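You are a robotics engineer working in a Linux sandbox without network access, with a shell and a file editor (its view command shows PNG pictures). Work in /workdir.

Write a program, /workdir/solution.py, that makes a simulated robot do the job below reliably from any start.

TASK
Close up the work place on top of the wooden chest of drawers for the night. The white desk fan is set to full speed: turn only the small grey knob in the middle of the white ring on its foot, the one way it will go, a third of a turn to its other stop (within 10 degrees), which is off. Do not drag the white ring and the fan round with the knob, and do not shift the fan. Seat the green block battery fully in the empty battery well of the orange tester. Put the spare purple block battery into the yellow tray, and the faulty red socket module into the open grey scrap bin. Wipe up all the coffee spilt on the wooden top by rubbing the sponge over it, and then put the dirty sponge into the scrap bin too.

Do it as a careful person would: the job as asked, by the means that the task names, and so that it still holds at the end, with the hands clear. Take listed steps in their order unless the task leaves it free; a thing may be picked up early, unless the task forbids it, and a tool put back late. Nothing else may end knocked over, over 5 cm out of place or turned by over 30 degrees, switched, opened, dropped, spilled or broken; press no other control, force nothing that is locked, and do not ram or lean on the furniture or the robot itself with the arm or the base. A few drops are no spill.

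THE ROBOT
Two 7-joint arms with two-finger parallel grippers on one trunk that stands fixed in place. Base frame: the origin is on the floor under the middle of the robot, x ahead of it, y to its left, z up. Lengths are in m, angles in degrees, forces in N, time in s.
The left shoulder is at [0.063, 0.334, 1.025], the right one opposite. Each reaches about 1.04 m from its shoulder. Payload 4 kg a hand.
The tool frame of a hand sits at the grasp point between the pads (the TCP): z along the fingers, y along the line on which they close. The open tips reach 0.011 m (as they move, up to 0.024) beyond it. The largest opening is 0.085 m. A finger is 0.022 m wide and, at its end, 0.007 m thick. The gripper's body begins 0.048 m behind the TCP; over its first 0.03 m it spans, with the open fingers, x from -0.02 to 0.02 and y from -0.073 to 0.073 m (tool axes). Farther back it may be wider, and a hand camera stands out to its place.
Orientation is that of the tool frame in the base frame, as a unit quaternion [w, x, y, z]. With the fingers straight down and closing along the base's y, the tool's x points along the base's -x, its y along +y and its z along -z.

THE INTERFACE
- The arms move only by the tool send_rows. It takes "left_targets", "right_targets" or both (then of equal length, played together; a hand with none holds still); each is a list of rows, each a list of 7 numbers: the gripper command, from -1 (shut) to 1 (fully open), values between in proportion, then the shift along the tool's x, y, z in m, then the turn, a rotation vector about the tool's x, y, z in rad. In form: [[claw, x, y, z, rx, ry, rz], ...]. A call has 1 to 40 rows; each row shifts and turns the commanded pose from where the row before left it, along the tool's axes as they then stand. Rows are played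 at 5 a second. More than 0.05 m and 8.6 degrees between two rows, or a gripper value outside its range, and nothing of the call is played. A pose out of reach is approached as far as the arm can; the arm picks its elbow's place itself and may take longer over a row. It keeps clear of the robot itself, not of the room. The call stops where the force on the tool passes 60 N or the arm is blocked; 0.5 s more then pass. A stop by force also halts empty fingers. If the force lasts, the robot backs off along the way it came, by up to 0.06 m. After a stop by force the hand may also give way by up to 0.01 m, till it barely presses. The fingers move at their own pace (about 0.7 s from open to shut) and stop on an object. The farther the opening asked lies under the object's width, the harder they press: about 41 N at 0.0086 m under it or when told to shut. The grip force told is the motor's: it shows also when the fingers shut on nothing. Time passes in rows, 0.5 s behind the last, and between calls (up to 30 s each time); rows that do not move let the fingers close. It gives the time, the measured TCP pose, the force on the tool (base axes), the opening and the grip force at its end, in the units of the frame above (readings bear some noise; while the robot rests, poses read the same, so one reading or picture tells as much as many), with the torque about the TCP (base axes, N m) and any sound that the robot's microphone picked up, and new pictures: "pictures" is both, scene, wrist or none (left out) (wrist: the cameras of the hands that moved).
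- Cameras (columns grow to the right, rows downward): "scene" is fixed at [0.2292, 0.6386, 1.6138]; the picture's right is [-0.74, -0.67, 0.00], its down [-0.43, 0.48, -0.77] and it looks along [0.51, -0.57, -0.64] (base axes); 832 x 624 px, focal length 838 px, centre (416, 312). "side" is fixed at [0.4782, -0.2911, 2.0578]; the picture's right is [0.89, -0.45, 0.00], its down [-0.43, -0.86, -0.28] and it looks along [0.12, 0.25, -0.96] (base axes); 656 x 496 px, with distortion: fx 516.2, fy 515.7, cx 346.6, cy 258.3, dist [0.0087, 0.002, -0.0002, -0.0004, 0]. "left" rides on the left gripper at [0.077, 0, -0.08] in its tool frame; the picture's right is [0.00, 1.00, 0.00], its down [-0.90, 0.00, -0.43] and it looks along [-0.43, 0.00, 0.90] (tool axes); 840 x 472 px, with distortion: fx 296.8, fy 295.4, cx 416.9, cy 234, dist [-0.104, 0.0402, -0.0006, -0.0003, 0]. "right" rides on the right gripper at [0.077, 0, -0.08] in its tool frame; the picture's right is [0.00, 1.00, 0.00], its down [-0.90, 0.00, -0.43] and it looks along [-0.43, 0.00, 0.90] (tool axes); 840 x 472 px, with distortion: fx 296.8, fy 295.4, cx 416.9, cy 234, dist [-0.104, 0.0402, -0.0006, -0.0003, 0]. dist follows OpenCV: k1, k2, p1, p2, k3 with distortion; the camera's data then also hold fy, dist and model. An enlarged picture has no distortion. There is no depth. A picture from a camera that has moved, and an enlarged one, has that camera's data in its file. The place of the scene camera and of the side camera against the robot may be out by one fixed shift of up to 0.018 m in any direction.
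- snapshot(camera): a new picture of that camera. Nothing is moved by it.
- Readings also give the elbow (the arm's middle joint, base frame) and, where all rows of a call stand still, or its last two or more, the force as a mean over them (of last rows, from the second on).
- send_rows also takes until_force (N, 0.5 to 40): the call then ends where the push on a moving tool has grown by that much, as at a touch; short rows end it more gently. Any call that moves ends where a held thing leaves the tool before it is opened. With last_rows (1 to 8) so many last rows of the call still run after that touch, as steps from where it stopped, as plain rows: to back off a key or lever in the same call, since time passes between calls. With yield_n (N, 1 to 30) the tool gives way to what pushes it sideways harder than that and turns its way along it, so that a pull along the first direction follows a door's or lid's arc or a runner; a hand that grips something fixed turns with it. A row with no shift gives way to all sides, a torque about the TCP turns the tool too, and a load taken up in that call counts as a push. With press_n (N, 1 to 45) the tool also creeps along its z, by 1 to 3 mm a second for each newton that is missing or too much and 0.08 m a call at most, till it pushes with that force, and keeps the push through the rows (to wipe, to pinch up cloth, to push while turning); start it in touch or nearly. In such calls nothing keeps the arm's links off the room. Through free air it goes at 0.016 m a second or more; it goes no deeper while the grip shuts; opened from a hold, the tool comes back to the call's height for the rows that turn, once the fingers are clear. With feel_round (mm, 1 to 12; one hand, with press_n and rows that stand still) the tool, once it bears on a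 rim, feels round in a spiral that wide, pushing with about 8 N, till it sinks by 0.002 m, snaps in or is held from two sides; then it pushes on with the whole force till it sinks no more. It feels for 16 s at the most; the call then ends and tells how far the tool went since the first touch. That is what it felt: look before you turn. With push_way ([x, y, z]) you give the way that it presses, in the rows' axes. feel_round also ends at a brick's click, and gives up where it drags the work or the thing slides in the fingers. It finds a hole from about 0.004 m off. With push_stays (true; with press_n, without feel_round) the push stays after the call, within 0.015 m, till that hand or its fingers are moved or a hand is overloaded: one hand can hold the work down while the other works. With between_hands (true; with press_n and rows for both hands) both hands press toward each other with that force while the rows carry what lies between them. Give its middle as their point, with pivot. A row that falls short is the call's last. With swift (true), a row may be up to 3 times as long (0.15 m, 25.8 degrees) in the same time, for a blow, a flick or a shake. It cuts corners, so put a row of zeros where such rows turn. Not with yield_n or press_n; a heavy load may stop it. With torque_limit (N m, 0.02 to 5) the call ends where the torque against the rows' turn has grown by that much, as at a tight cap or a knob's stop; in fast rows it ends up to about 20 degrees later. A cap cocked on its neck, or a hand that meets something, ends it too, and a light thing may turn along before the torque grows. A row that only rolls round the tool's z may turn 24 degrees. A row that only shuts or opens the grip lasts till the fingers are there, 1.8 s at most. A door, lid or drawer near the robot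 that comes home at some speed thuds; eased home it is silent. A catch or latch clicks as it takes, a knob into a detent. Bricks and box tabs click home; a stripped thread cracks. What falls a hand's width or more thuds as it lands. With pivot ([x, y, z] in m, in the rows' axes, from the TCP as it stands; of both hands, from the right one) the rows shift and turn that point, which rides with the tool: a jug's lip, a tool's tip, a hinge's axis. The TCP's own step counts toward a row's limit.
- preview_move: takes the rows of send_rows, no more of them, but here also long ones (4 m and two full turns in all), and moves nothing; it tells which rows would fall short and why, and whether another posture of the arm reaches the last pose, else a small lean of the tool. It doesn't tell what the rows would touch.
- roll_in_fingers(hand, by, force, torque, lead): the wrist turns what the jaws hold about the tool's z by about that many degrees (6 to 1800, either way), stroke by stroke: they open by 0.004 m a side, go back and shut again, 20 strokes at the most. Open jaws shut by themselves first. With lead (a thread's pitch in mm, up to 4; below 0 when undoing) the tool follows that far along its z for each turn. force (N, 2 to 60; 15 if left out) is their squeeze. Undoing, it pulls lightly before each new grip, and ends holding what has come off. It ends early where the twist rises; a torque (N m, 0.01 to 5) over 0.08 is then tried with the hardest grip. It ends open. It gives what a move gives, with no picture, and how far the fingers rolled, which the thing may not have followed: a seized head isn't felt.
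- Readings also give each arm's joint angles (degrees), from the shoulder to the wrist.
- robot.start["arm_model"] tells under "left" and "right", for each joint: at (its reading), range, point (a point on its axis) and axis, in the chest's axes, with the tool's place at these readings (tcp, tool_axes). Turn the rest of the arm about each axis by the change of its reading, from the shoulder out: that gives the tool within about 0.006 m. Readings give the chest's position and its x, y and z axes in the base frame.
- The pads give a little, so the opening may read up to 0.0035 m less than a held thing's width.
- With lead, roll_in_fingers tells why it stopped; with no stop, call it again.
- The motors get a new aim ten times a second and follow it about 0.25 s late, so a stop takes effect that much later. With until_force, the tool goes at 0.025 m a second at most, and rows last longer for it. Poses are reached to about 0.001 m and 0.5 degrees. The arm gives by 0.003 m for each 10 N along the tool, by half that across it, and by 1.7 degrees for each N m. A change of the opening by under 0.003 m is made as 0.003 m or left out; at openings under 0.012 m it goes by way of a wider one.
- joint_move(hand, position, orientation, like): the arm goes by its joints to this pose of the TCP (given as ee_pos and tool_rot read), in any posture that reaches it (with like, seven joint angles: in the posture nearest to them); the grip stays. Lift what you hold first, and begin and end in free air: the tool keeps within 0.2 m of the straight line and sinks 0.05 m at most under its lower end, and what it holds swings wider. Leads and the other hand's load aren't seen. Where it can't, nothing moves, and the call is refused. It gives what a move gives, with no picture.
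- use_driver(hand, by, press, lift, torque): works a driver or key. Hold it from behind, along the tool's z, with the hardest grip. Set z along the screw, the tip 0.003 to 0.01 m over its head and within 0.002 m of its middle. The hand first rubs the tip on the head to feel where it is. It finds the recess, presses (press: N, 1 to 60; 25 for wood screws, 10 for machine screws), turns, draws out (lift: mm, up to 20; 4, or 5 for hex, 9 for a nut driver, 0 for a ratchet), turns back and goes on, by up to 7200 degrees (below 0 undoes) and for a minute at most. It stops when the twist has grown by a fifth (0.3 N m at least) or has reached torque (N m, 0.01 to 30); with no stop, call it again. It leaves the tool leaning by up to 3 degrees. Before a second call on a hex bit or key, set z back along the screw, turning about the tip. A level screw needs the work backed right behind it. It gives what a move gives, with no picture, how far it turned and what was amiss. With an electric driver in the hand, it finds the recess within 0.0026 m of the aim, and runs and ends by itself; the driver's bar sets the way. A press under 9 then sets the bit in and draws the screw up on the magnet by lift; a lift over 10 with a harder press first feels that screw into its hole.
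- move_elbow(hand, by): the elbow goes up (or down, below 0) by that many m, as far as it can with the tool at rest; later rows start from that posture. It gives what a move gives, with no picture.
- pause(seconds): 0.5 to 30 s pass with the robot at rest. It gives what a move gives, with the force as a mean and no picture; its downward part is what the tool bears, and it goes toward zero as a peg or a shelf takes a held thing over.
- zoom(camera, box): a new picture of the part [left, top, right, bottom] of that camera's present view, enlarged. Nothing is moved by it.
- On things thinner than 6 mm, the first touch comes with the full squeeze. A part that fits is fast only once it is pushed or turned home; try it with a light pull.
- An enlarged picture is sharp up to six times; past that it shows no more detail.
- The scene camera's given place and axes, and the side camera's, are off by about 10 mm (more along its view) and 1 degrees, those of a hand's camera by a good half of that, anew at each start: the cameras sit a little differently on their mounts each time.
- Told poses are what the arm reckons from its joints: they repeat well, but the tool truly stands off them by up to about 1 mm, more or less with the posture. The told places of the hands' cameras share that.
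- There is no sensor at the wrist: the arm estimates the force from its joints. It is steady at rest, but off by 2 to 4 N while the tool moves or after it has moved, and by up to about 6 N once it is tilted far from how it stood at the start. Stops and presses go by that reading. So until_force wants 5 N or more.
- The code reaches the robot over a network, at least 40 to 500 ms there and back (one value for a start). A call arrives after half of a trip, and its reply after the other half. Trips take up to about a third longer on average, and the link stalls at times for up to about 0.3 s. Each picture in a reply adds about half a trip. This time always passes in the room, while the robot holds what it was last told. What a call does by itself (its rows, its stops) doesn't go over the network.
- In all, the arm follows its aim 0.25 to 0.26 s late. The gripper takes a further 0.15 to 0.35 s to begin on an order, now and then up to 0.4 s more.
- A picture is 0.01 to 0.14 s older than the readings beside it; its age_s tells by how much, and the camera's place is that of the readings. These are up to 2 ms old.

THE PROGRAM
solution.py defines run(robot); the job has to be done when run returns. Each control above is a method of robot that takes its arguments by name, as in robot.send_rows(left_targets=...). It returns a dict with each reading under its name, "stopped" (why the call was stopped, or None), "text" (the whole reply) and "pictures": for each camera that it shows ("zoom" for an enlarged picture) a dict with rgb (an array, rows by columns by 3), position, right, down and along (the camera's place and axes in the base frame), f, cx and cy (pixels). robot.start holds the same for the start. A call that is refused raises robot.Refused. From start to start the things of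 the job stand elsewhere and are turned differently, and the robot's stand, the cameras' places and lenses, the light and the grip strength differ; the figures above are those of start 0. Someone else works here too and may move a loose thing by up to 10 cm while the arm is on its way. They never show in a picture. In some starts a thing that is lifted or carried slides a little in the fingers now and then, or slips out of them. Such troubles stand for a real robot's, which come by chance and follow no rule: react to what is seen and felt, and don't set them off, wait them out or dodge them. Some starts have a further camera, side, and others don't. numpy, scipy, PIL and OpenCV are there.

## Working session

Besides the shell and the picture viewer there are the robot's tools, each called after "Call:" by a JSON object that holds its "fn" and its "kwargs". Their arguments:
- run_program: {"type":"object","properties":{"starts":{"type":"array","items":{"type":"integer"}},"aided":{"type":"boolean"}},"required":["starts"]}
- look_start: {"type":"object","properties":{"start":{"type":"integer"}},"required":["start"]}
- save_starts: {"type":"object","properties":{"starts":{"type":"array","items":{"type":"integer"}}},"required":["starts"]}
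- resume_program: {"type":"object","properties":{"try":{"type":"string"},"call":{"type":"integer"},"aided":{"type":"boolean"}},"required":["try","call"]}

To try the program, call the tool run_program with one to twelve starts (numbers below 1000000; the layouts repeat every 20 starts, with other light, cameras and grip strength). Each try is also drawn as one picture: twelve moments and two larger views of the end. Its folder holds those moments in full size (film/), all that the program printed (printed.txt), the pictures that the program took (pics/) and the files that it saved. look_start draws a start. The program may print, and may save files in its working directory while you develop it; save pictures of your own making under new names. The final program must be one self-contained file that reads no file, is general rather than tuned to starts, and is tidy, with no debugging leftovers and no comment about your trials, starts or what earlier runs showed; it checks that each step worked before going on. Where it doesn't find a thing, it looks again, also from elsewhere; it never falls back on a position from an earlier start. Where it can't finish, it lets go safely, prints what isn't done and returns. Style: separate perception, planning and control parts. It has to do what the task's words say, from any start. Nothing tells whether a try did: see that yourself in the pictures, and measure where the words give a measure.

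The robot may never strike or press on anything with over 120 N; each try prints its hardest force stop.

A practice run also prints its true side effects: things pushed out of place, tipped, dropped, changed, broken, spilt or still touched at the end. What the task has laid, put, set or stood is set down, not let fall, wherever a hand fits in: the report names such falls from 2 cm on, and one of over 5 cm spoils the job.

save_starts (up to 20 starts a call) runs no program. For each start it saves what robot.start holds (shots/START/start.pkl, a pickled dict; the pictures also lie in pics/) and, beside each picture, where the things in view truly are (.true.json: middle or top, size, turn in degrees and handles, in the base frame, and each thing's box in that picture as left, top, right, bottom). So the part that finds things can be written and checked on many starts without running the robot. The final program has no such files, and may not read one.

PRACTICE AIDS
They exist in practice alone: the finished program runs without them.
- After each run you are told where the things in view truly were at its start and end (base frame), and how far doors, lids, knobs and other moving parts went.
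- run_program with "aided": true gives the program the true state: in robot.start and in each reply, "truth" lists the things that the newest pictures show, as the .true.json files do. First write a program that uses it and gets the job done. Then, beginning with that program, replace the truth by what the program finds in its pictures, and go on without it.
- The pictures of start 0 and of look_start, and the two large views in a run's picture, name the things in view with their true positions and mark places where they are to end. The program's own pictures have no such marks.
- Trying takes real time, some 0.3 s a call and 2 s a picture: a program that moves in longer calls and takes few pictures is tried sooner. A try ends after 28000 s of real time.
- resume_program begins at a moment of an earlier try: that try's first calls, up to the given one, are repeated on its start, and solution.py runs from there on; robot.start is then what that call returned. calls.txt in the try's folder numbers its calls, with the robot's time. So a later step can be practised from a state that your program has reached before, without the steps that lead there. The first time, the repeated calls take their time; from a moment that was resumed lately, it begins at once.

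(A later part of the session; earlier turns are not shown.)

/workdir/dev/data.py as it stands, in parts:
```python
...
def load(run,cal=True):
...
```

```bash
cd /workdir && grep -n "BATTERY_SIZE =" -A12 src/b2_things.py | head -30; python3 - <<'E'
import json,glob
seen=set()
for f in glob.glob('/workdir/shots/9/pics/*.true.json'):
    for t in json.load(open(f))['things']:
        if 'batter' in t['name'] and t['name'] not in seen: seen.add(t['name']); print(t)
E
grep -hE '\] (well|probe)' runs/0{22,26,29,38}_*/log.txt | sed -E 's/array//g; s/\{.*centre.: //' | awk '/ well /{w=$0} / probe /{print w " => " $0}' | sed -E 's/\[[0-9]+\|[0-9]+\]//g; s/ +/ /g; s/\[-?[0-9.]+ -?[0-9.]+ -?[0-9.]+ -?[0-9.]+ ?\]//; s/.foot_top.*//' | cut -c1-170; awk '/===== seat the/{f=1} /===== put the red/{f=0} f' runs/038_start256/log.txt | grep -vE 'relocate|   \. ' | cut -c1-200
```

```text
60:BATTERY_SIZE = (0.048, 0.026, 0.017)
61-BATTERY_BODY = slab((-0.0215, -0.013, -0.0085), (0.024, 0.013, 0.0085), 0.0015)
62-BATTERY_EDGES = np.vstack([rectangle((-0.021, -0.0127), (0.0237, 0.0127), 0.0083),
63-                           line((-0.0103, -0.012, 0.0085), (-0.0103, 0.012, 0.0085))])
64-BATTERY_BAND = slab((-0.02, -0.009, 0.0085), (-0.014, 0.009, 0.0085), 0.002)
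65-GREEN = Kind('green battery', BATTERY_SIZE, with_label(is_blue_green), BATTERY_BODY)
66-PURPLE = Kind('purple battery', BATTERY_SIZE, with_label(is_purple), BATTERY_BODY)
67-MODULE = Kind('red module', (0.045, 0.022, 0.019), is_red,
68-              slab((-0.0225, -0.011, -0.0095), (0.0225, 0.011, 0.007), 0.003))
69-SPONGE = Kind('sponge', (0.09, 0.06, 0.032), is_green,
70-              slab((-0.0463, -0.0315, 0.009), (0.0463, 0.0315, 0.016), 0.008), 0.004)
71-OVERTURNED_SPONGE = replace(SPONGE, colour=is_foam, outline=slab((-0.046, -0.031, -0.016), (0.046, 0.031, 0.016), 0.008))
72-TRAY = Kind('tray', (0.12, 0.09, 0.016), is_yellow,
{'name': 'block battery', 'centre': [0.639, -0.133, 0.848], 'size': [0.048, 0.026, 0.017], 'yaw': 117.0, 'tilt': 0, 'foot_top_z': [0.84, 0.857], 'box': [399, 291, 425, 308]}
{'name': 'battery well', 'top': [0.681, -0.065, 0.86], 'size': [0.05, 0.03], 'yaw': 180.0}
 well 0.0 (([-1. , 0.4, 0.8]), ([-0.2, -0.2, -0.2]))  => probe [-0.0865 0.1135] [0.679, -0.165, 0.868], 'yaw': -180.0, 'tilt': 0, 
 well 0.0 (([ 0.1, -0.5, 0.3]), ([ 0.1, -0.1, 0. ]))  => probe [-0.9031 -0.9031] [0.729, -0.116, 0.868], 'yaw': -179.0, 'tilt': 0, 
 well 0.0 (([ 0.1, -0.6, 0. ]), ([ 0. , 0. , -0.2]))  => probe [-0.3347 -0.3347] [0.68, -0.116, 0.868], 'yaw': 180.0, 'tilt': 0, 
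 well 0.0 (([-0.9, 0.1, -0.5]), ([ 0.2, -0.3, -0.2]))  => probe [0.3093 0.2093] [0.678, -0.115, 0.868], 'yaw': -180.0, 'tilt': 0, 
 well 0.0 (([ 0.3, 0.1, -0.5]), ([-0.2, 0. , 0.3]))  => probe [-0.6127 -0.5127] [0.729, -0.116, 0.868], 'yaw': -180.0, 'tilt': 0, 
 well 0.0 (([-0.2, -0.2, -0.2]), ([-0.1, 0.2, -0.1]))  => probe [-0.1888 -0.3888] [0.678, -0.115, 0.868], 'yaw': -180.0, 'tilt': 0, 
 well 0.0 (([-0.3, -0. , -0.3]), ([-0.1, -0.2, -0. ]))  => probe [-0.2929 -0.3929] [0.679, -0.065, 0.868], 'yaw': 180.0, 'tilt': 0, 
 well 0.0 (([ 0. , 0.5, -0.4]), ([-0.2, -0.1, 0.1]))  => probe [0.3321 0.2321] [0.73, -0.115, 0.868], 'yaw': 180.0, 'tilt': 0, 
 well 0.0 (([ 0.1, 0.2, -0.2]), ([ 0.2, -0.2, -0.1]))  => probe [-1.3093 -1.2093] [0.68, -0.115, 0.868], 'yaw': 179.0, 'tilt': 0, 
 well 0.0 (([-0.5, 0.2, -0.4]), ([-0.1, -0.2, -0.2]))  => probe [-0.0309 -0.2309] [0.678, -0.166, 0.868], 'yaw': 180.0, 'tilt': 0, 
 well 0.0 (([ 0.5, -0.6, 0.1]), ([0.2, 0.2, 0. ]))  => probe [-0.2427 -0.2427] [0.679, -0.115, 0.868], 'yaw': -179.0, 'tilt': 0, 
 well 0.0 (([-0.4, -1. , -0.4]), ([ 0. , 0.2, -0.1]))  => probe [-0.2284 -0.0284] [0.679, -0.166, 0.868], 'yaw': 179.0, 'tilt': 0, 
 well 0.0 (([0.5, 0.4, 0.3]), ([-0.4, 0.1, 0.2]))  => probe [-0.4839 -0.5839] [0.681, -0.065, 0.868], 'yaw': 179.0, 'tilt': 0, 
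 well 0.0 (([-0.6, -0.7, 0.4]), ([ 0.1, 0.3, -0.2]))  => probe [-0.8611 -0.9611] [0.679, -0.116, 0.868], 'yaw': 179.0, 'tilt': 0, 
 well 0.0 (([-0.2, -0.3, 0.6]), ([0.3, 0. , 0.2]))  => probe [0.4679 0.4679] [0.679, -0.065, 0.868], 'yaw': -180.0, 'tilt': 0, 
 well 0.0 (([ 0.1, 1.4, -1.2]), ([ 0.1, -0.1, 0. ]))  => probe [0.1368 0.0368] [0.73, -0.114, 0.868], 'yaw': -180.0, 'tilt': 0, 
 well 0.0 (([-0. , -0.5, -0.3]), ([-0.1, -0.4, -0.1]))  => probe [-0.3648 -0.3648] [0.679, -0.116, 0.868], 'yaw': 180.0, 'tilt': 0, 
 well 0.0 (([ 0.6, 0.3, -1.1]), ([ 0.3, -0. , 0. ]))  => probe [0.1731 0.1731] [0.679, -0.165, 0.868], 'yaw': 180.0, 'tilt': 0, 
 well 0.0 (([-0.3, -0.6, -0.5]), ([0.3, 0.3, 0.3]))  => probe [-0.8255 -0.8255] [0.679, -0.065, 0.868], 'yaw': -180.0, 'tilt': 0, 
 well 0.0 (([-0.1, -0.6, 0.2]), ([ 0.1, -0.3, 0.1]))  => probe [-0.3708 -0.4708] [0.678, -0.116, 0.868], 'yaw': -180.0, 'tilt': 0, 
 well 0.0 (([-0.9, -0.2, -0.7]), ([ 0.1, -0.1, -0.1]))  => probe [-0.0723 -0.3723] [0.679, -0.166, 0.868], 'yaw': 180.0, 'tilt': 0, 
 well 0.0 (([-0.7, 0.3, -0.3]), ([-0.1, -0.2, -0.1]))  => probe [-0.5686 -0.7686] [0.679, -0.165, 0.868], 'yaw': 180.0, 'tilt': 0, 
 well 0.0 (([-0.7, -0.1, -0.2]), ([-0. , -0.3, 0.1]))  => probe [-0.1226 -0.1226] [0.677, -0.114, 0.868], 'yaw': -180.0, 'tilt': 0, 
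 well 0.0 (([-0.5, -0. , -0.4]), ([0. , 0.3, 0.1]))  => probe [-0.4113 -0.5113] [0.728, -0.116, 0.868], 'yaw': 180.0, 'tilt': 0, 
 well 0.0 (([ 0. , -0.2, -0.4]), ([-0.2, -0.5, 0.2]))  => probe [-0.4359 -0.7359] [0.679, -0.116, 0.868], 'yaw': -180.0, 'tilt': 0, 
 well 0.0 (([-0.1, -0.3, 0.3]), ([-0.2, 0.2, -0.1]))  => probe [0.234 0.034] [0.729, -0.116, 0.868], 'yaw': 180.0, 'tilt': 0, 
 well 0.0 (([-0.3, -0.1, 0.1]), ([-0. , 0.1, 0.2]))  => probe [0.3436 0.1436] [0.679, -0.116, 0.868], 'yaw': 180.0, 'tilt': 0, 
 well 0.0 (([ 1.5, -0.5, 0.9]), ([ 0. , 0.1, -0.3]))  => probe [5.9858 1.4858] [0.68, -0.067, 0.872], 'yaw': -180.0, 'tilt': 9, 
 well 0.0 (([ 1.5, -0.5, 0.9]), ([ 0. , 0.1, -0.3]))  => probe [5.4858 1.3858] [0.68, -0.068, 0.872], 'yaw': 180.0, 'tilt': 9, 
 well 0.0 (([ 1.5, -0.5, 0.9]), ([ 0. , 0.1, -0.3]))  => probe [5.9858 1.2858] [0.68, -0.068, 0.872], 'yaw': 180.0, 'tilt': 9, 
 well 0.0 (([ 0.3, -0.1, -1. ]), ([-0.5, 0.1, -0.1]))  => probe [-0.852 -0.452] [0.681, -0.065, 0.868], 'yaw': 180.0, 'tilt': 0, 
 well 0.0 (([-0.6, -0.8, 0.2]), ([ 0.2, -0.3, 0.1]))  => probe [-0.2231 -0.4231] [0.728, -0.115, 0.868], 'yaw': -180.0, 'tilt': 0, 
 well 0.0 (([-0.7, -0.8, -0.9]), ([-0.1, 0.2, -0.2]))  => probe [-0.9694 -1.0694] [0.679, -0.116, 0.868], 'yaw': 180.0, 'tilt': 0, 
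 well 0.0 (([ 0.2, -0.5, -0.9]), ([ 0.2, -0.1, -0.2]))  => probe [-0.0169 -0.1169] [0.679, -0.117, 0.868], 'yaw': -179.0, 'tilt': 0, 
[109|68] ===== seat the green battery in the tester
[109|68] plan green battery IntoWell right w26 p0 sk0 L0 c4 f0 at [ 0.682 -0.115  0.903]
[114|72] seen green battery ('err', array([0.8, 0.2, 0.6]), -0.7, 'tilt', 0)
[116|74] seen green battery ('err', array([1.2, 0.6, 0.6]), -0.6, 'tilt', 0)
[118|76] seen green battery ('err', array([0.7, 0.4, 0.6]), -0.4, 'tilt', 0)
[127|84] seen tester ('err', array([ 1.8, -0.6, -3.4]), -0.5, 'tilt', 0)
[127|85] zoomed ('err', array([ 1.5, -0.8, -3.4]), -0.2, 'tilt', 0)
[127|87]    find_held [0. 0. 0.] 0.97 0.97
[127|87] held (array([-1.7, -0.1,  1.3]), 'tilt', 0, 0)
[135|96]    find_held [0. 0. 0.] 0.97 0.97
[135|96] held (array([-0.7, -0.3,  0.7]), 'tilt', 0, 0)
[135|96] well 0.0 (array([ 0.2, -0.5, -0.9]), array([ 0.2, -0.1, -0.2])) [-5.9993 -5.9039 -5.8952 -5.7998]
[135|97] release True (array([-2.8, -0.5, -0.9]), array([ 0.2, -0.1, -0.2])) fall 0 {'centre': [0.679, -0.116, 0.878], 'yaw': 179.0, 'tilt': 0, 'foot_top_z': [0.869, 0.886]}
[139|100] after {'centre': [0.679, -0.117, 0.868], 'yaw': -179.0, 'tilt': 0, 'foot_top_z': [0.86, 0.877]}
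[152|110] probe [-0.0169 -0.1169] {'centre': [0.679, -0.117, 0.868], 'yaw': -179.0, 'tilt': 0, 'foot_top_z': [0.86, 0.877]}
[154|112] ===== put the purple battery into the tray
[154|112] plan purple battery IntoTray left w26 p45 sk0 L45 c12 f0 at [ 0.844 -0.037  0.872]
[163|118] seen purple battery ('err', array([-0.4, -1. ,  0.6]), -0.1, 'tilt', 0)
[163|118] NOTICED green battery (array([-50.9,  32.4,   0. ]), array([  -0. ,   -0. , -114.6])) ('err', array([-47.4,  33.6,   0.6]), 64.2, 'tilt', 0)
[163|118] MISSED purple battery 0.0464
[165|121] seen purple battery ('err', array([-0.4, -1.2,  0.6]), -0.3, 'tilt', 0)
[165|121] plan purple battery IntoTray left w26 p45 sk0 L45 c12 f0 at [ 0.844 -0.037  0.872]
[167|124] seen purple battery ('err', array([-1.1, -1.3,  0.6]), -0.4, 'tilt', 0)
[168|126] seen purple battery ('err', array([-0.8, -1.2,  0.6]), -0.6, 'tilt', 0)
[171|128] seen purple battery ('err', array([-0.5, -1.2,  0.6]), -0.7, 'tilt', 0)
[182|135] seen tray ('err', array([-0.1,  0.3,  0.1]), 0.6, 'tilt', 0)
[186|139] release True (array([ 0.2,  0.4, -0.7]), array([-0. , -0.3,  0.1])) fall 0 {'centre': [0.852, -0.046, 0.85], 'yaw': -51.0, 'tilt': 0, 'foot_top_z': [0.842, 0.859]}
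[188|142] after {'centre': [0.852, -0.045, 0.85], 'yaw': -51.0, 'tilt': 0, 'foot_top_z': [0.842, 0.859]}
[188|143] seen purple battery ('err', array([-0.4, -0.7,  1.6]), -0.7, 'tilt', 0)
```

```bash
cd /workdir; wc -l src/*.py; cat src/e_job.py
```

```text
   176 src/a_geometry.py
   294 src/b1_views.py
   530 src/b2_things.py
   704 src/c_planning.py
   195 src/d_control.py
   593 src/e_job.py
  2492 total


# ======================================================================================
# The job
# ======================================================================================

LOOKOUTS = {'left': [tool_pose((0.56, 0.12, 1.14), 180, 30), tool_pose((0.62, 0.12, 1.06), 80, 10),
                     tool_pose((0.76, 0.16, 1.14), 180, 42), tool_pose((0.66, 0.22, 1.06), 265, 22)],
            'right': [tool_pose((0.56, -0.12, 1.14), 180, 30), tool_pose((0.62, -0.02, 1.04), 100, 10),
                      tool_pose((0.66, -0.10, 1.04), 265, 20), tool_pose((0.53, -0.33, 1.02), 215, 20)]}
ATTEMPTS = 8
KNOB_TRAVEL = 120.0


class Observer:
    """Moves the hand cameras about and keeps the scene up to date."""

    def __init__(self, robot):
        readings = dict(robot.start)
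        self.arms = {side: Arm(robot, side, readings) for side in SIDES}
        self.scene, self.tumbled, self.last_seen = None, set(), {}

    def parked(self, arm):
        return not differ(arm.aim, PARK[arm.side], 0.01, 5.0)

    def park(self, arm):
        if self.parked(arm):
            return
        if self.scene:
            arm.travel(PARK[arm.side], self.scene)
        else:
            arm.follow([PARK[arm.side]])

    def use(self, side):
        """Parks the other arm and gives this one."""
        for arm in self.arms.values():
            if arm.side != side:
                self.park(arm)
        return self.arms[side]

    def survey(self):
        """Calibrates the hand cameras and finds everything on the top."""
        views = []
        for arm in self.arms.values():
            with suppress(arm.robot.Refused):
                if arm.aim[0, 3] < PARK[arm.side][0, 3]:
                    arm.unfold(PARK[arm.side])
            self.park(arm)
        for offset in ((0, 0, 0), (-0.02, 0.02, 0.0), (-0.02, 0.0, 0.02)):
            views = views[-8:]
            for side, lookouts in LOOKOUTS.items():
                arm = self.use(side)
                for lookout in lookouts:
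                    arm.follow([shifted(lookout, offset)])
                    views.append(arm.look())
            scene = Scene(find_table(views, calibrate(views)))
            scene.fan = find_fan(views, scene.table)
            for kind in (BIN, TESTER, TRAY) + LOOSE:
                pose = locate(kind, views, scene.table, scene.poses)
                say('survey', kind.name, pose is not None and versus(kind, pose))
                if pose is not None:
                    scene.poses[kind] = pose
            if scene.fan is not None and BIN in scene.poses:
                scene.clutter = find_clutter(views, scene.table, scene.hulls())
                scene.coffee = spill(find_coffee(views, scene.table, scene.hulls()))
                if TRAY in scene.poses:
                    scene.tray_contents = find_tray_contents(views, scene.poses[TRAY])
                self.scene = scene
                return
        raise Trouble('the fan and the scrap bin were not both found')

    def look_at(self, points, earlier=()):
        """A view of some points from a new place, by the laden hand or else the better placed one."""
        options = []
        for arm in [arm for arm in self.arms.values() if arm.load] or self.arms.values():
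            beyond = self.scene.table.low[0] + 0.04 if arm.load else -np.inf
            option = vantage(arm.side, points, self.scene, arm.aim, arm.spheres(), arm.lens.past(arm.hidden()),
                             [view.eye for view in earlier], beyond)
            if option:
                options.append((option[0] + 0.006 * self.parked(arm), arm.side, option[1]))
        if not options:
            return None
        _, side, pose = min(options, key=lambda option: option[0])
        arm = self.use(side)
        arm.travel(pose, self.scene)
        return arm.look()

    def explore(self, points):
        """Views that together show some points of the top, as far as they lie open."""
        scene, views = self.scene, []
        points = points[clearance(frame(points), np.array([[0, 0, 0.01, 0.008]]), scene.solids(['table'])) > 0]
        while len(points) and len(views) < 4:
            view = self.look_at(points, views)
            if view is None:
                break
            views.append(view)
            unseen = points[~view.without(scene.hulls()).shows(points)]
            say('explore', len(points), len(unseen))
            if len(unseen) == len(points):
                break
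            points = unseen
        return views

    def find(self, kind, views):
        scene = self.scene
        views = [view.without([hull_of(*box) for box in scene.clutter]) for view in views]
        return locate(kind, views, scene.table, scene.others(kind), kind in self.tumbled)

    def search(self, kind):
        """Looks for a thing from several sides around where it was last, and then all over the top."""
        scene, table = self.scene, self.scene.table
        if kind in scene.poses:
            self.last_seen[kind] = scene.poses[kind][:3, 3] if kind is BIN else scene.poses.pop(kind)[:3, 3]
        places, views = ([self.last_seen[kind]] * 3 if kind in self.last_seen else []) + table.sections(), []
        while places and len(views) < 14:
            view = self.look_at(table.around(places.pop(0), 0.1, kind.size[2]), views)
            if view is None:
                continue
            views.append(view)
            pose = self.find(kind, views)
            say('search', kind.name, len(views), pose is not None and versus(kind, pose))
            if pose is not None and len(closest(views, pose[:3, 3], 2)) == 2:
                scene.poses[kind] = pose
                if kind is TRAY and PURPLE in scene.poses:
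                    scene.tray_contents = find_tray_contents(views, pose)
                return pose
            if pose is not None:
                places.insert(0, pose[:3, 3])
        raise Trouble(f'the {kind.name} was not found')

    def need(self, kind):
        """The pose of a thing, which is looked for if it is not known."""
        return self.scene.poses[kind] if kind in self.scene.poses else self.search(kind)

    def update(self, kind, view):
        """Finds a thing anew in a view that should show it; tells whether it does."""
        scene = self.scene
        pose = relocate(kind, [view], scene.table, scene.others(kind), scene.poses[kind])
        say('seen', kind.name, pose is not None and versus(kind, pose))
        if pose is not None:
            scene.poses[kind] = pose
        return pose is not None

    def notice_changes(self, view, busy_with):
        """Notes other things that a view shows in a new place; tells whether there are any."""
        scene, changed = self.scene, False
        for kind in [kind for kind in scene.poses if kind is not BIN and kind not in busy_with]:
            pose = self.find(kind, [view])
            if (pose is not None and 0.02 < length((pose - scene.poses[kind])[:2, 3]) < 0.15
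                    and length(pose[:3, 3] - view.tool[:3, 3]) < 0.2 and view.shows(hull_of(pose, kind.size)).mean() > 0.7):
                say('NOTICED', kind.name, delta(pose, scene.poses[kind]), versus(kind, pose))
                scene.poses[kind], changed = pose, True
        return changed

    def glance(self):
        """A view by the hand that is at work, from where it stands."""
        return min(self.arms.values(), key=self.parked).look()

    def seen_in_bin(self, kind):
        container, views = self.scene.poses[BIN], [self.glance()]
        floor = carry(container, level_grid(-0.045, 0.035, ((-0.035, 0.036), (-0.07, 0.071))).reshape(-1, 3))
        while not lies_in_bin(kind, views[-1], container):
            views.append(self.look_at(floor, views) if len(views) < 3 else None)
            if views[-1] is None:
                return False
        return True


class Handler(Observer):
    """Takes things and lays them down, checking each move."""

    def __init__(self, robot):
        super().__init__(robot)
        self.rested, self.close_up = None, None

    def holder(self, kind):
        return next((arm for arm in self.arms.values() if arm.load is kind), None)

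    def take(self, goal, may_regrasp):
        """Picks a thing up for a goal; gives the arm and the transfer."""
        kind, scene, strict = goal.kind, self.scene, True
        for _ in range(ATTEMPTS):
            pose = self.need(kind)
            transfer = plan_transfer(goal, pose, scene, None, may_regrasp)
            say('plan', kind.name, describe(transfer))
            if transfer is None:
                del scene.poses[kind]
                raise Trouble(f'no way was found to take the {kind.name}')
            arm, grasp = self.use(transfer.grasp.side), transfer.grasp
            if self.approach(arm, kind, grasp, strict) and self.pick(arm, kind, grasp.made(arm.pose, scene.poses[kind])):
                return arm, transfer
            say('MISSED', kind.name, arm.opening)
            arm.set_opening(grasp.width + grasp.room)
            arm.withdraw(scene.table)
            if not self.update(kind, arm.look()):
                self.search(kind)
            stayed = not moved(scene.poses[kind], pose, 0.006, 8.0)
            if stayed and not strict:
                scene.shunned.append(grasp.tool(pose))
            strict = not stayed
        raise Trouble(f'the {kind.name} could not be taken')

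    def approach(self, arm, kind, grasp, strict):
        """Brings the open fingers round a thing, looking on the way; fails if it has been moved.

        If strict, it also fails where a picture does not show the thing well.
        """
        scene, planned = self.scene, self.scene.poses[kind]

        def still_there(view):
            return (self.update(kind, view) or not strict) and not differ(scene.poses[kind], planned, 0.006, 8.0)

        arm.asked = min(grasp.width + grasp.room, FULL_OPENING)
        arm.travel(within_reach(arm.side, backed(grasp.tool(planned), HOVER)), scene)
        view = arm.look()
        if not still_there(view) or strict and self.notice_changes(view, [kind]):
            return False
        arm.move(backed(grasp.tool(scene.poses[kind]), 0.03))
        if not still_there(arm.look()) or arm.feel(grasp.tool(scene.poses[kind])):
            return False
        return still_there(arm.look()) and not differ(arm.pose, grasp.tool(scene.poses[kind]), 0.004, 6.0)

    def pick(self, arm, kind, grasp):
        """Closes the fingers and lifts what is between them; tells whether it is the thing."""
        if not arm.close_on(kind, grasp):
            return False
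        self.rested = self.scene.poses.pop(kind)
        self.last_seen[kind] = self.rested[:3, 3]
        if kind is GREEN:
            self.close_up = self.look_at_load(arm), grasp.held
        arm.move(shifted(arm.aim, 0.012 * Z), 0.006)
        arm.move(within_reach(arm.side, shifted(arm.aim, 0.03 * lift_way(arm.aim))), 0.01)
        return True

    def check_hold(self, arm):
        """Notes how far the green battery has slid in the fingers."""
        arm.grasp = replace(arm.grasp, held=find_held(GREEN, *self.close_up, self.look_at_load(arm)))
        say('held', true_held(arm))

    @staticmethod
    def look_at_load(arm):
        return arm.zoom(arm.look(), hull_of(arm.pose @ arm.grasp.held, arm.load.size))

    def fetch(self, goal):
        """Gets a thing into a hand so that it suits its goal; gives the arm and the transfer."""
        for regrasps in range(4):
            arm = self.holder(goal.kind)
            if arm:
                transfer = plan_transfer(goal, self.rested, self.scene, arm.grasp, not regrasps)
                transfer = transfer or plan_set_down(goal.kind, self.rested, self.scene, arm.grasp)
                say('plan on', describe(transfer))
            else:
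                arm, transfer = self.take(goal, not regrasps)
            if transfer.goal is goal:
                return arm, transfer
            self.deliver(arm, transfer)
        raise Trouble(f'no suitable grip on the {goal.kind.name} was found')

    def line_up(self, arm, transfer):
        """Looks at the goal from above; gives the transfer as it then fits, or None."""
        scene, goal = self.scene, transfer.goal
        arm.travel(within_reach(arm.side, backed(transfer.release.entry, goal.stand_off)), scene)
        view = arm.look()
        changed = self.notice_changes(view, [goal.container])
        if goal.container is None:
            return None if changed else transfer
        planned = scene.poses[goal.container]
        if not self.update(goal.container, view):
            if moved(self.search(goal.container), planned, 0.012, 6.0):
                return None
        elif goal.container is TESTER:
            top = hull_of(scene.poses[TESTER], TESTER.size)[1::2]
            scene.poses[TESTER] = sharpen(TESTER, scene.poses[TESTER], [arm.zoom(view, top)])
            say('zoomed', versus(TESTER, scene.poses[TESTER]))
        if goal.container is TESTER:
            self.check_hold(arm)
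        elif not changed and not moved(scene.poses[goal.container], planned, 0.004, 2.0):
            return transfer
        return next(iter(transfers(goal, [arm.grasp], self.rested, scene)), None)

    def deliver(self, arm, transfer):
        """Sets the thing in the hand down as planned, or keeps it if the way is not free."""
        transfer = self.line_up(arm, transfer)
        if transfer is None:
            return
        scene, goal, release = self.scene, transfer.goal, transfer.release
        arm.travel(release.entry, scene)
        if goal.container is TESTER:
            arrived = self.enter_well(arm, transfer.place)
        else:
            arm.feel(release.pose)
            arrived = arm.pose[2, 3] - release.pose[2, 3] < goal.leeway(release)
        say('release', arrived, delta(arm.pose, release.pose), 'fall', round(release.fall * 1000), true_low(goal.kind))
        if arrived:
            arm.let_go(goal.room)
            scene.poses[goal.kind] = settled(goal.kind, transfer.place)
            if goal.kind is SPONGE:
                self.leave_sponge(arm, release.entry, transfer.place[:3, 3] + (0.016 - release.fall) * Z)
        else:
            scene.shunned.append(release.pose)
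        arm.move(release.entry, 0.015)
        say('after', true_low(goal.kind))

    @staticmethod
    def leave_sponge(arm, entry, resting):
        """Rises from the sponge; if it hangs on a fingertip, the other finger strips it off low down."""
        def comes_along(end):
            arm.move(shifted(end, -0.015 * way), 0.015)
            before = arm.look()
            arm.move(end, 0.015)
            return sponge_rides_along(before, arm.look(before.gains), resting)

        way = (entry - arm.pose)[:3, 3] / (entry - arm.pose)[2, 3]
        perch, opening = shifted(arm.pose, 0.033 * way), arm.asked
        for _ in range(ATTEMPTS):
            if not comes_along(perch) and not comes_along(entry):
                return
            say('CLINGS', true_low(SPONGE))
            arm.move(perch, 0.015)
            arm.set_opening(0.0)
            arm.set_opening(opening)
        raise Trouble('the sponge clings to a finger')

    def enter_well(self, arm, place):
        """Brings the battery into the mouth of the well; tells whether both its ends are in."""
        tester = self.scene.poses[TESTER]
        for sideways in (0.0, 0.002, -0.002, 0.0035, -0.0035):
            above, *way = way_into_well(tester @ WELL, place, sideways) @ inverse(arm.grasp.held)
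            arm.feel(above)
            arm.settle(above, 0.0005)
            for pose in way:
                if arm.feel(pose):
                    break
            self.check_hold(arm)
            underside = np.sort(hull_of(arm.pose @ arm.grasp.held, GREEN.size)[:, 2])[:4]
            say('well', sideways, delta(arm.pose, way[-1]), (underside - tester[2, 3] - TESTER.size[2] / 2) * 1000)
            if underside.max() < tester[2, 3] + TESTER.size[2] / 2 - 0.002:
                return True
            arm.move(shifted(arm.aim, 0.016 * Z), 0.006)
        return False

    def lost(self, kind):
        """Gets the hand clear after a slip and notes where to look for the thing."""
        for arm in self.arms.values():
            if not self.parked(arm):
                self.last_seen[kind] = (arm.pose @ arm.grasp.held)[:3, 3]
                arm.let_go(RELEASE_ROOM)
                arm.withdraw(self.scene.table)
        self.tumbled.add(kind)

    def bring(self, goal, arrived):
        """Brings a thing to its goal, and again until arrived(kind) finds it there."""
        for _ in range(ATTEMPTS):
            try:
                self.need(goal.container)
                if not self.holder(goal.kind) and arrived(goal.kind):
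                    return
                self.deliver(*self.fetch(goal))
            except Slipped:
                say('SLIP', goal.kind.name, true_low(goal.kind))
                self.lost(goal.kind)
        raise Trouble(f'the {goal.kind.name} did not get into the {goal.container.name}')

    def regroup(self):
        """Frees the hands from what they touch, so that a step can be begun anew."""
        for arm in self.arms.values():
            if arm.gripping and not arm.load:
                arm.set_opening(arm.opening + 0.02)
            if self.scene:
                arm.withdraw(self.scene.table)

    def free_hands(self):
        """Lays whatever is still held on a free spot of the top."""
        for arm in self.arms.values():
            for _ in range(3):
                if arm.load:
                    self.deliver(arm, plan_set_down(arm.load, self.rested, self.scene, arm.grasp))

    def stand_clear(self):
        for arm in self.arms.values():
            self.park(arm)


class Job(Handler):
    """The steps of the task."""

    def __init__(self, robot):
        super().__init__(robot)
        self.full_speed = None

    # ---- The fan ----

    def switch_fan_off(self):
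        scene = self.scene
        arm = self.use('right' if scene.fan[1, 3] < 0 else 'left')
        centre = scene.fan[:3, 3] + KNOB_HEIGHT * Z
        azimuth = heading(centre - SHOULDER[arm.side])
        gate = tool_pose(centre - 0.16 * direction(azimuth) + 0.137 * Z, azimuth + 180, 25, azimuth)
        if length(arm.aim[:3, 3] - centre) > 0.12:
            arm.travel(gate, scene)
            arm.follow([at_knob(centre, azimuth, 0.08)])
        for attempt in range(ATTEMPTS):
            arm.sweep(round_knob(arm.aim, centre, azimuth + (0, -12, 12)[attempt % 3] * (attempt > 1), 0.08))
            arm.set_opening(FULL_OPENING)
            view = arm.zoom(arm.look(), centre + circle(0.03, 0.0))
            knob = fit_knob([view], centre)
            if knob is None:
                continue
            centre, fin = knob, fin_heading(view, knob)
            if self.full_speed is None:
                self.full_speed = fin
                error = wrap(fin + KNOB_TRAVEL - heading(scene.fan[:, 0]), 180.0)
                scene.fan = turned(shifted(scene.fan, centre - scene.fan[:3, 3] - KNOB_HEIGHT * Z), np.clip(error, -15, 15))
            left = KNOB_TRAVEL / 2 - wrap(fin - self.full_speed - KNOB_TRAVEL / 2, 180.0)
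            say('knob', centre, fin, left, heading(scene.fan[:, 0]))
            if left < 6.0:
                arm.raise_elbow(0.02)
                arm.follow([gate])
                return
            strokes = int(np.ceil(left / 65.0))
            for _ in range(strokes):
                self.turn_knob(arm, centre, (left - 3.0) / strokes)
        raise Trouble('the knob was not seen at its other stop')

    def turn_knob(self, arm, centre, angle):
        """Grips the knob from the side, above the white ring, and swings round its axis."""
        first = heading(self.scene.fan[:, 0]) - 30.0
        arm.set_opening(2 * KNOB_RADIUS + 0.023)
        arm.sweep(round_knob(arm.aim, centre, first, 0.05))
        arm.move(at_knob(centre, first), 0.01)
        arm.set_opening(2 * KNOB_RADIUS - 0.0025)
        if arm.gripping and abs(arm.opening - 2 * KNOB_RADIUS) < 0.005:
            arm.play(round_knob(arm.aim, centre, first + angle))
        arm.set_opening(2 * KNOB_RADIUS + 0.023)
        arm.move(backed(arm.aim, 0.05))

    # ---- The batteries and the module ----

    def seat_battery(self):
        self.bring(IntoWell(GREEN), self.seated)

    def seated(self, kind):
        """Presses on both ends of the battery; takes it out again if it stands proud."""
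        scene = self.scene
        well = scene.poses[TESTER] @ WELL
        if length((self.need(kind) - well)[:2, 3]) > 0.012:
            return False
        side, touches = plan_touches(carry(well, [(x, 0, kind.size[2] / 2) for x in (-0.016, 0.016)]), scene)
        arm = self.use(side)
        arm.withdraw(scene.table)
        arm.set_opening(0.0)
        heights = np.array([self.probe(arm, touch) for touch in touches])
        say('probe', heights * 1000, true_low(GREEN))
        arm.withdraw(scene.table)
        arm.set_opening(FULL_OPENING)
        scene.poses[kind] = well
        if np.abs(heights).max() < 0.003 and np.ptp(heights) < 0.002:
            return True
        if heights.max() < 0 or not self.pull_out(kind, well, heights):
            self.tumbled.add(kind)
            self.search(kind)
        return False

    def probe(self, arm, touch):
        """Presses down with the fingertips; gives how much too high they stop."""
        above = shifted(touch, 0.022 * Z)
        arm.travel(above, self.scene)
        arm.feel(shifted(touch, -0.008 * Z))
        height = arm.pose[2, 3] - touch[2, 3]
        arm.move(above, 0.008)
        return height

    def pull_out(self, kind, well, heights):
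        """Takes a battery that sticks askew in the well by its raised end, and lays it down."""
        slope = np.degrees(np.arctan2(heights[0] - heights[1], 0.032))
        end = well @ frame((-0.01 * np.sign(slope), 0.0, 0.008))
        for grasp in ways_to_take(kind, end, IntoWell(kind).grasps(end), self.scene)[:1]:
            arm = self.use(grasp.side)
            arm.set_opening(grasp.width + grasp.room)
            arm.travel(shifted(grasp.tool(end), 0.025 * Z), self.scene)
            arm.feel(shifted(grasp.tool(end), -0.0015 * Z))
            if self.pick(arm, kind, replace(grasp, held=inverse(arm.pose) @ well @ frame(heights.mean() * Z, spin(Y, slope)))):
                self.free_hands()
                return True
            arm.set_opening(grasp.width + grasp.room)
            arm.withdraw(self.scene.table)
        return False

    def store_spare(self):
        self.bring(IntoTray(PURPLE), self.in_tray)

    def in_tray(self, kind):
        tray = self.scene.poses[TRAY]
        if within(tray, TRAY.size, self.need(kind)[None, :3, 3])[0] and not self.update(kind, self.glance()):
            self.search(kind)
        return within(tray, TRAY.size, hull_of(self.scene.poses[kind], kind.size)).all()

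    def scrap_module(self):
        self.bring(IntoBin(MODULE), self.in_bin)

    def in_bin(self, kind):
        def over_bin(place, margin=0.0):
            return within(poses[BIN], BIN.size, place[None], margin)[0]

        poses = self.scene.poses
        if kind in poses and over_bin(poses[kind][:3, 3]):
            self.last_seen[kind] = poses.pop(kind)[:3, 3]
        if kind not in poses and over_bin(self.last_seen.get(kind, poses[BIN][:3, 3]), 0.1) and self.seen_in_bin(kind):
            return True
        return over_bin(self.need(kind)[:3, 3])

    # ---- The coffee ----

    def wipe_up_coffee(self):
        scene, table = self.scene, self.scene.table
        for section in table.sections():
            if not len(scene.coffee):
                scene.coffee = spill(find_coffee(self.explore(table.around(section, 0.1)), table, scene.hulls()))
        if not len(scene.coffee):
            raise Trouble('no coffee was found')
        area = table.near(scene.coffee, 0.04)
        for _ in range(ATTEMPTS):
            try:
                self.rub(self.holder(SPONGE) or self.fetch(ForWiping(SPONGE))[0])
                views = self.explore(area)
            except Slipped:
                say('SLIP', 'sponge', true_low(SPONGE))
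                self.lost(SPONGE)
                continue
            if not views:
                raise Trouble('the wiped place could not be looked at')
            wet = [patch for patch in find_coffee(views, table, scene.hulls())
                   if length(area - patch.mean(axis=0)).min() < 0.015]
            say('coffee left', [(len(patch), patch.mean(axis=0).round(3)) for patch in wet])
            scene.coffee = np.vstack([np.zeros((0, 3))] + wet)
            if not wet:
                return
        raise Trouble('some coffee is left')

    def rub(self, arm):
        """Rubs the sponge to and fro over the coffee."""
        scene = self.scene
        strokes, _ = plan_strokes(arm.side, arm.grasp, self.rested, scene.coffee[::2], scene)
        say('strokes', len(strokes), _)
        if not strokes:
            self.free_hands()
        for start, end in strokes:
            arm.travel(shifted(start, 0.025 * Z), scene)
            arm.feel(shifted(start, -0.004 * Z), 12.0)
            say('press', round(1000 * (arm.pose[2, 3] - start[2, 3]), 1), arm.readings[arm.side + '_wrist_force'])
            start, end = (shifted(pose, (arm.aim[2, 3] - pose[2, 3]) * Z) for pose in (start, end))
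            arm.move(end, 0.015)
            arm.move(start, 0.015)
            arm.move(shifted(start, 0.03 * Z))

    def scrap_sponge(self):
        self.bring(IntoBin(SPONGE), self.in_bin)


def carry_out(robot, job, step):
    """Tries a step up to three times; gives what went wrong, or None."""
    fault = None
    for _ in range(3):
        try:
            if fault:
                job.regroup()
            step()
            return None
        except (Trouble, robot.Refused) as trouble:
            say('TROUBLE', trouble)
            fault = trouble
    return fault


def run(robot):
    job = Job(robot)
    steps = {'switch the fan off': job.switch_fan_off,
             'seat the green battery in the tester': job.seat_battery,
             'put the purple battery into the tray': job.store_spare,
             'put the red module into the scrap bin': job.scrap_module,
             'wipe up the coffee': job.wipe_up_coffee,
             'put the sponge into the scrap bin': job.scrap_sponge}
    blind = carry_out(robot, job, job.survey)
    for name, step in steps.items():
        say('=====', name)
        fault = blind or carry_out(robot, job, step)
        if fault:
            print(f'Not done: {name} ({fault}).')
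            carry_out(robot, job, job.regroup)
            carry_out(robot, job, job.free_hands)
    fault = carry_out(robot, job, job.stand_clear)
    if fault:
        print(f'Not done: take the hands away ({fault}).')
```

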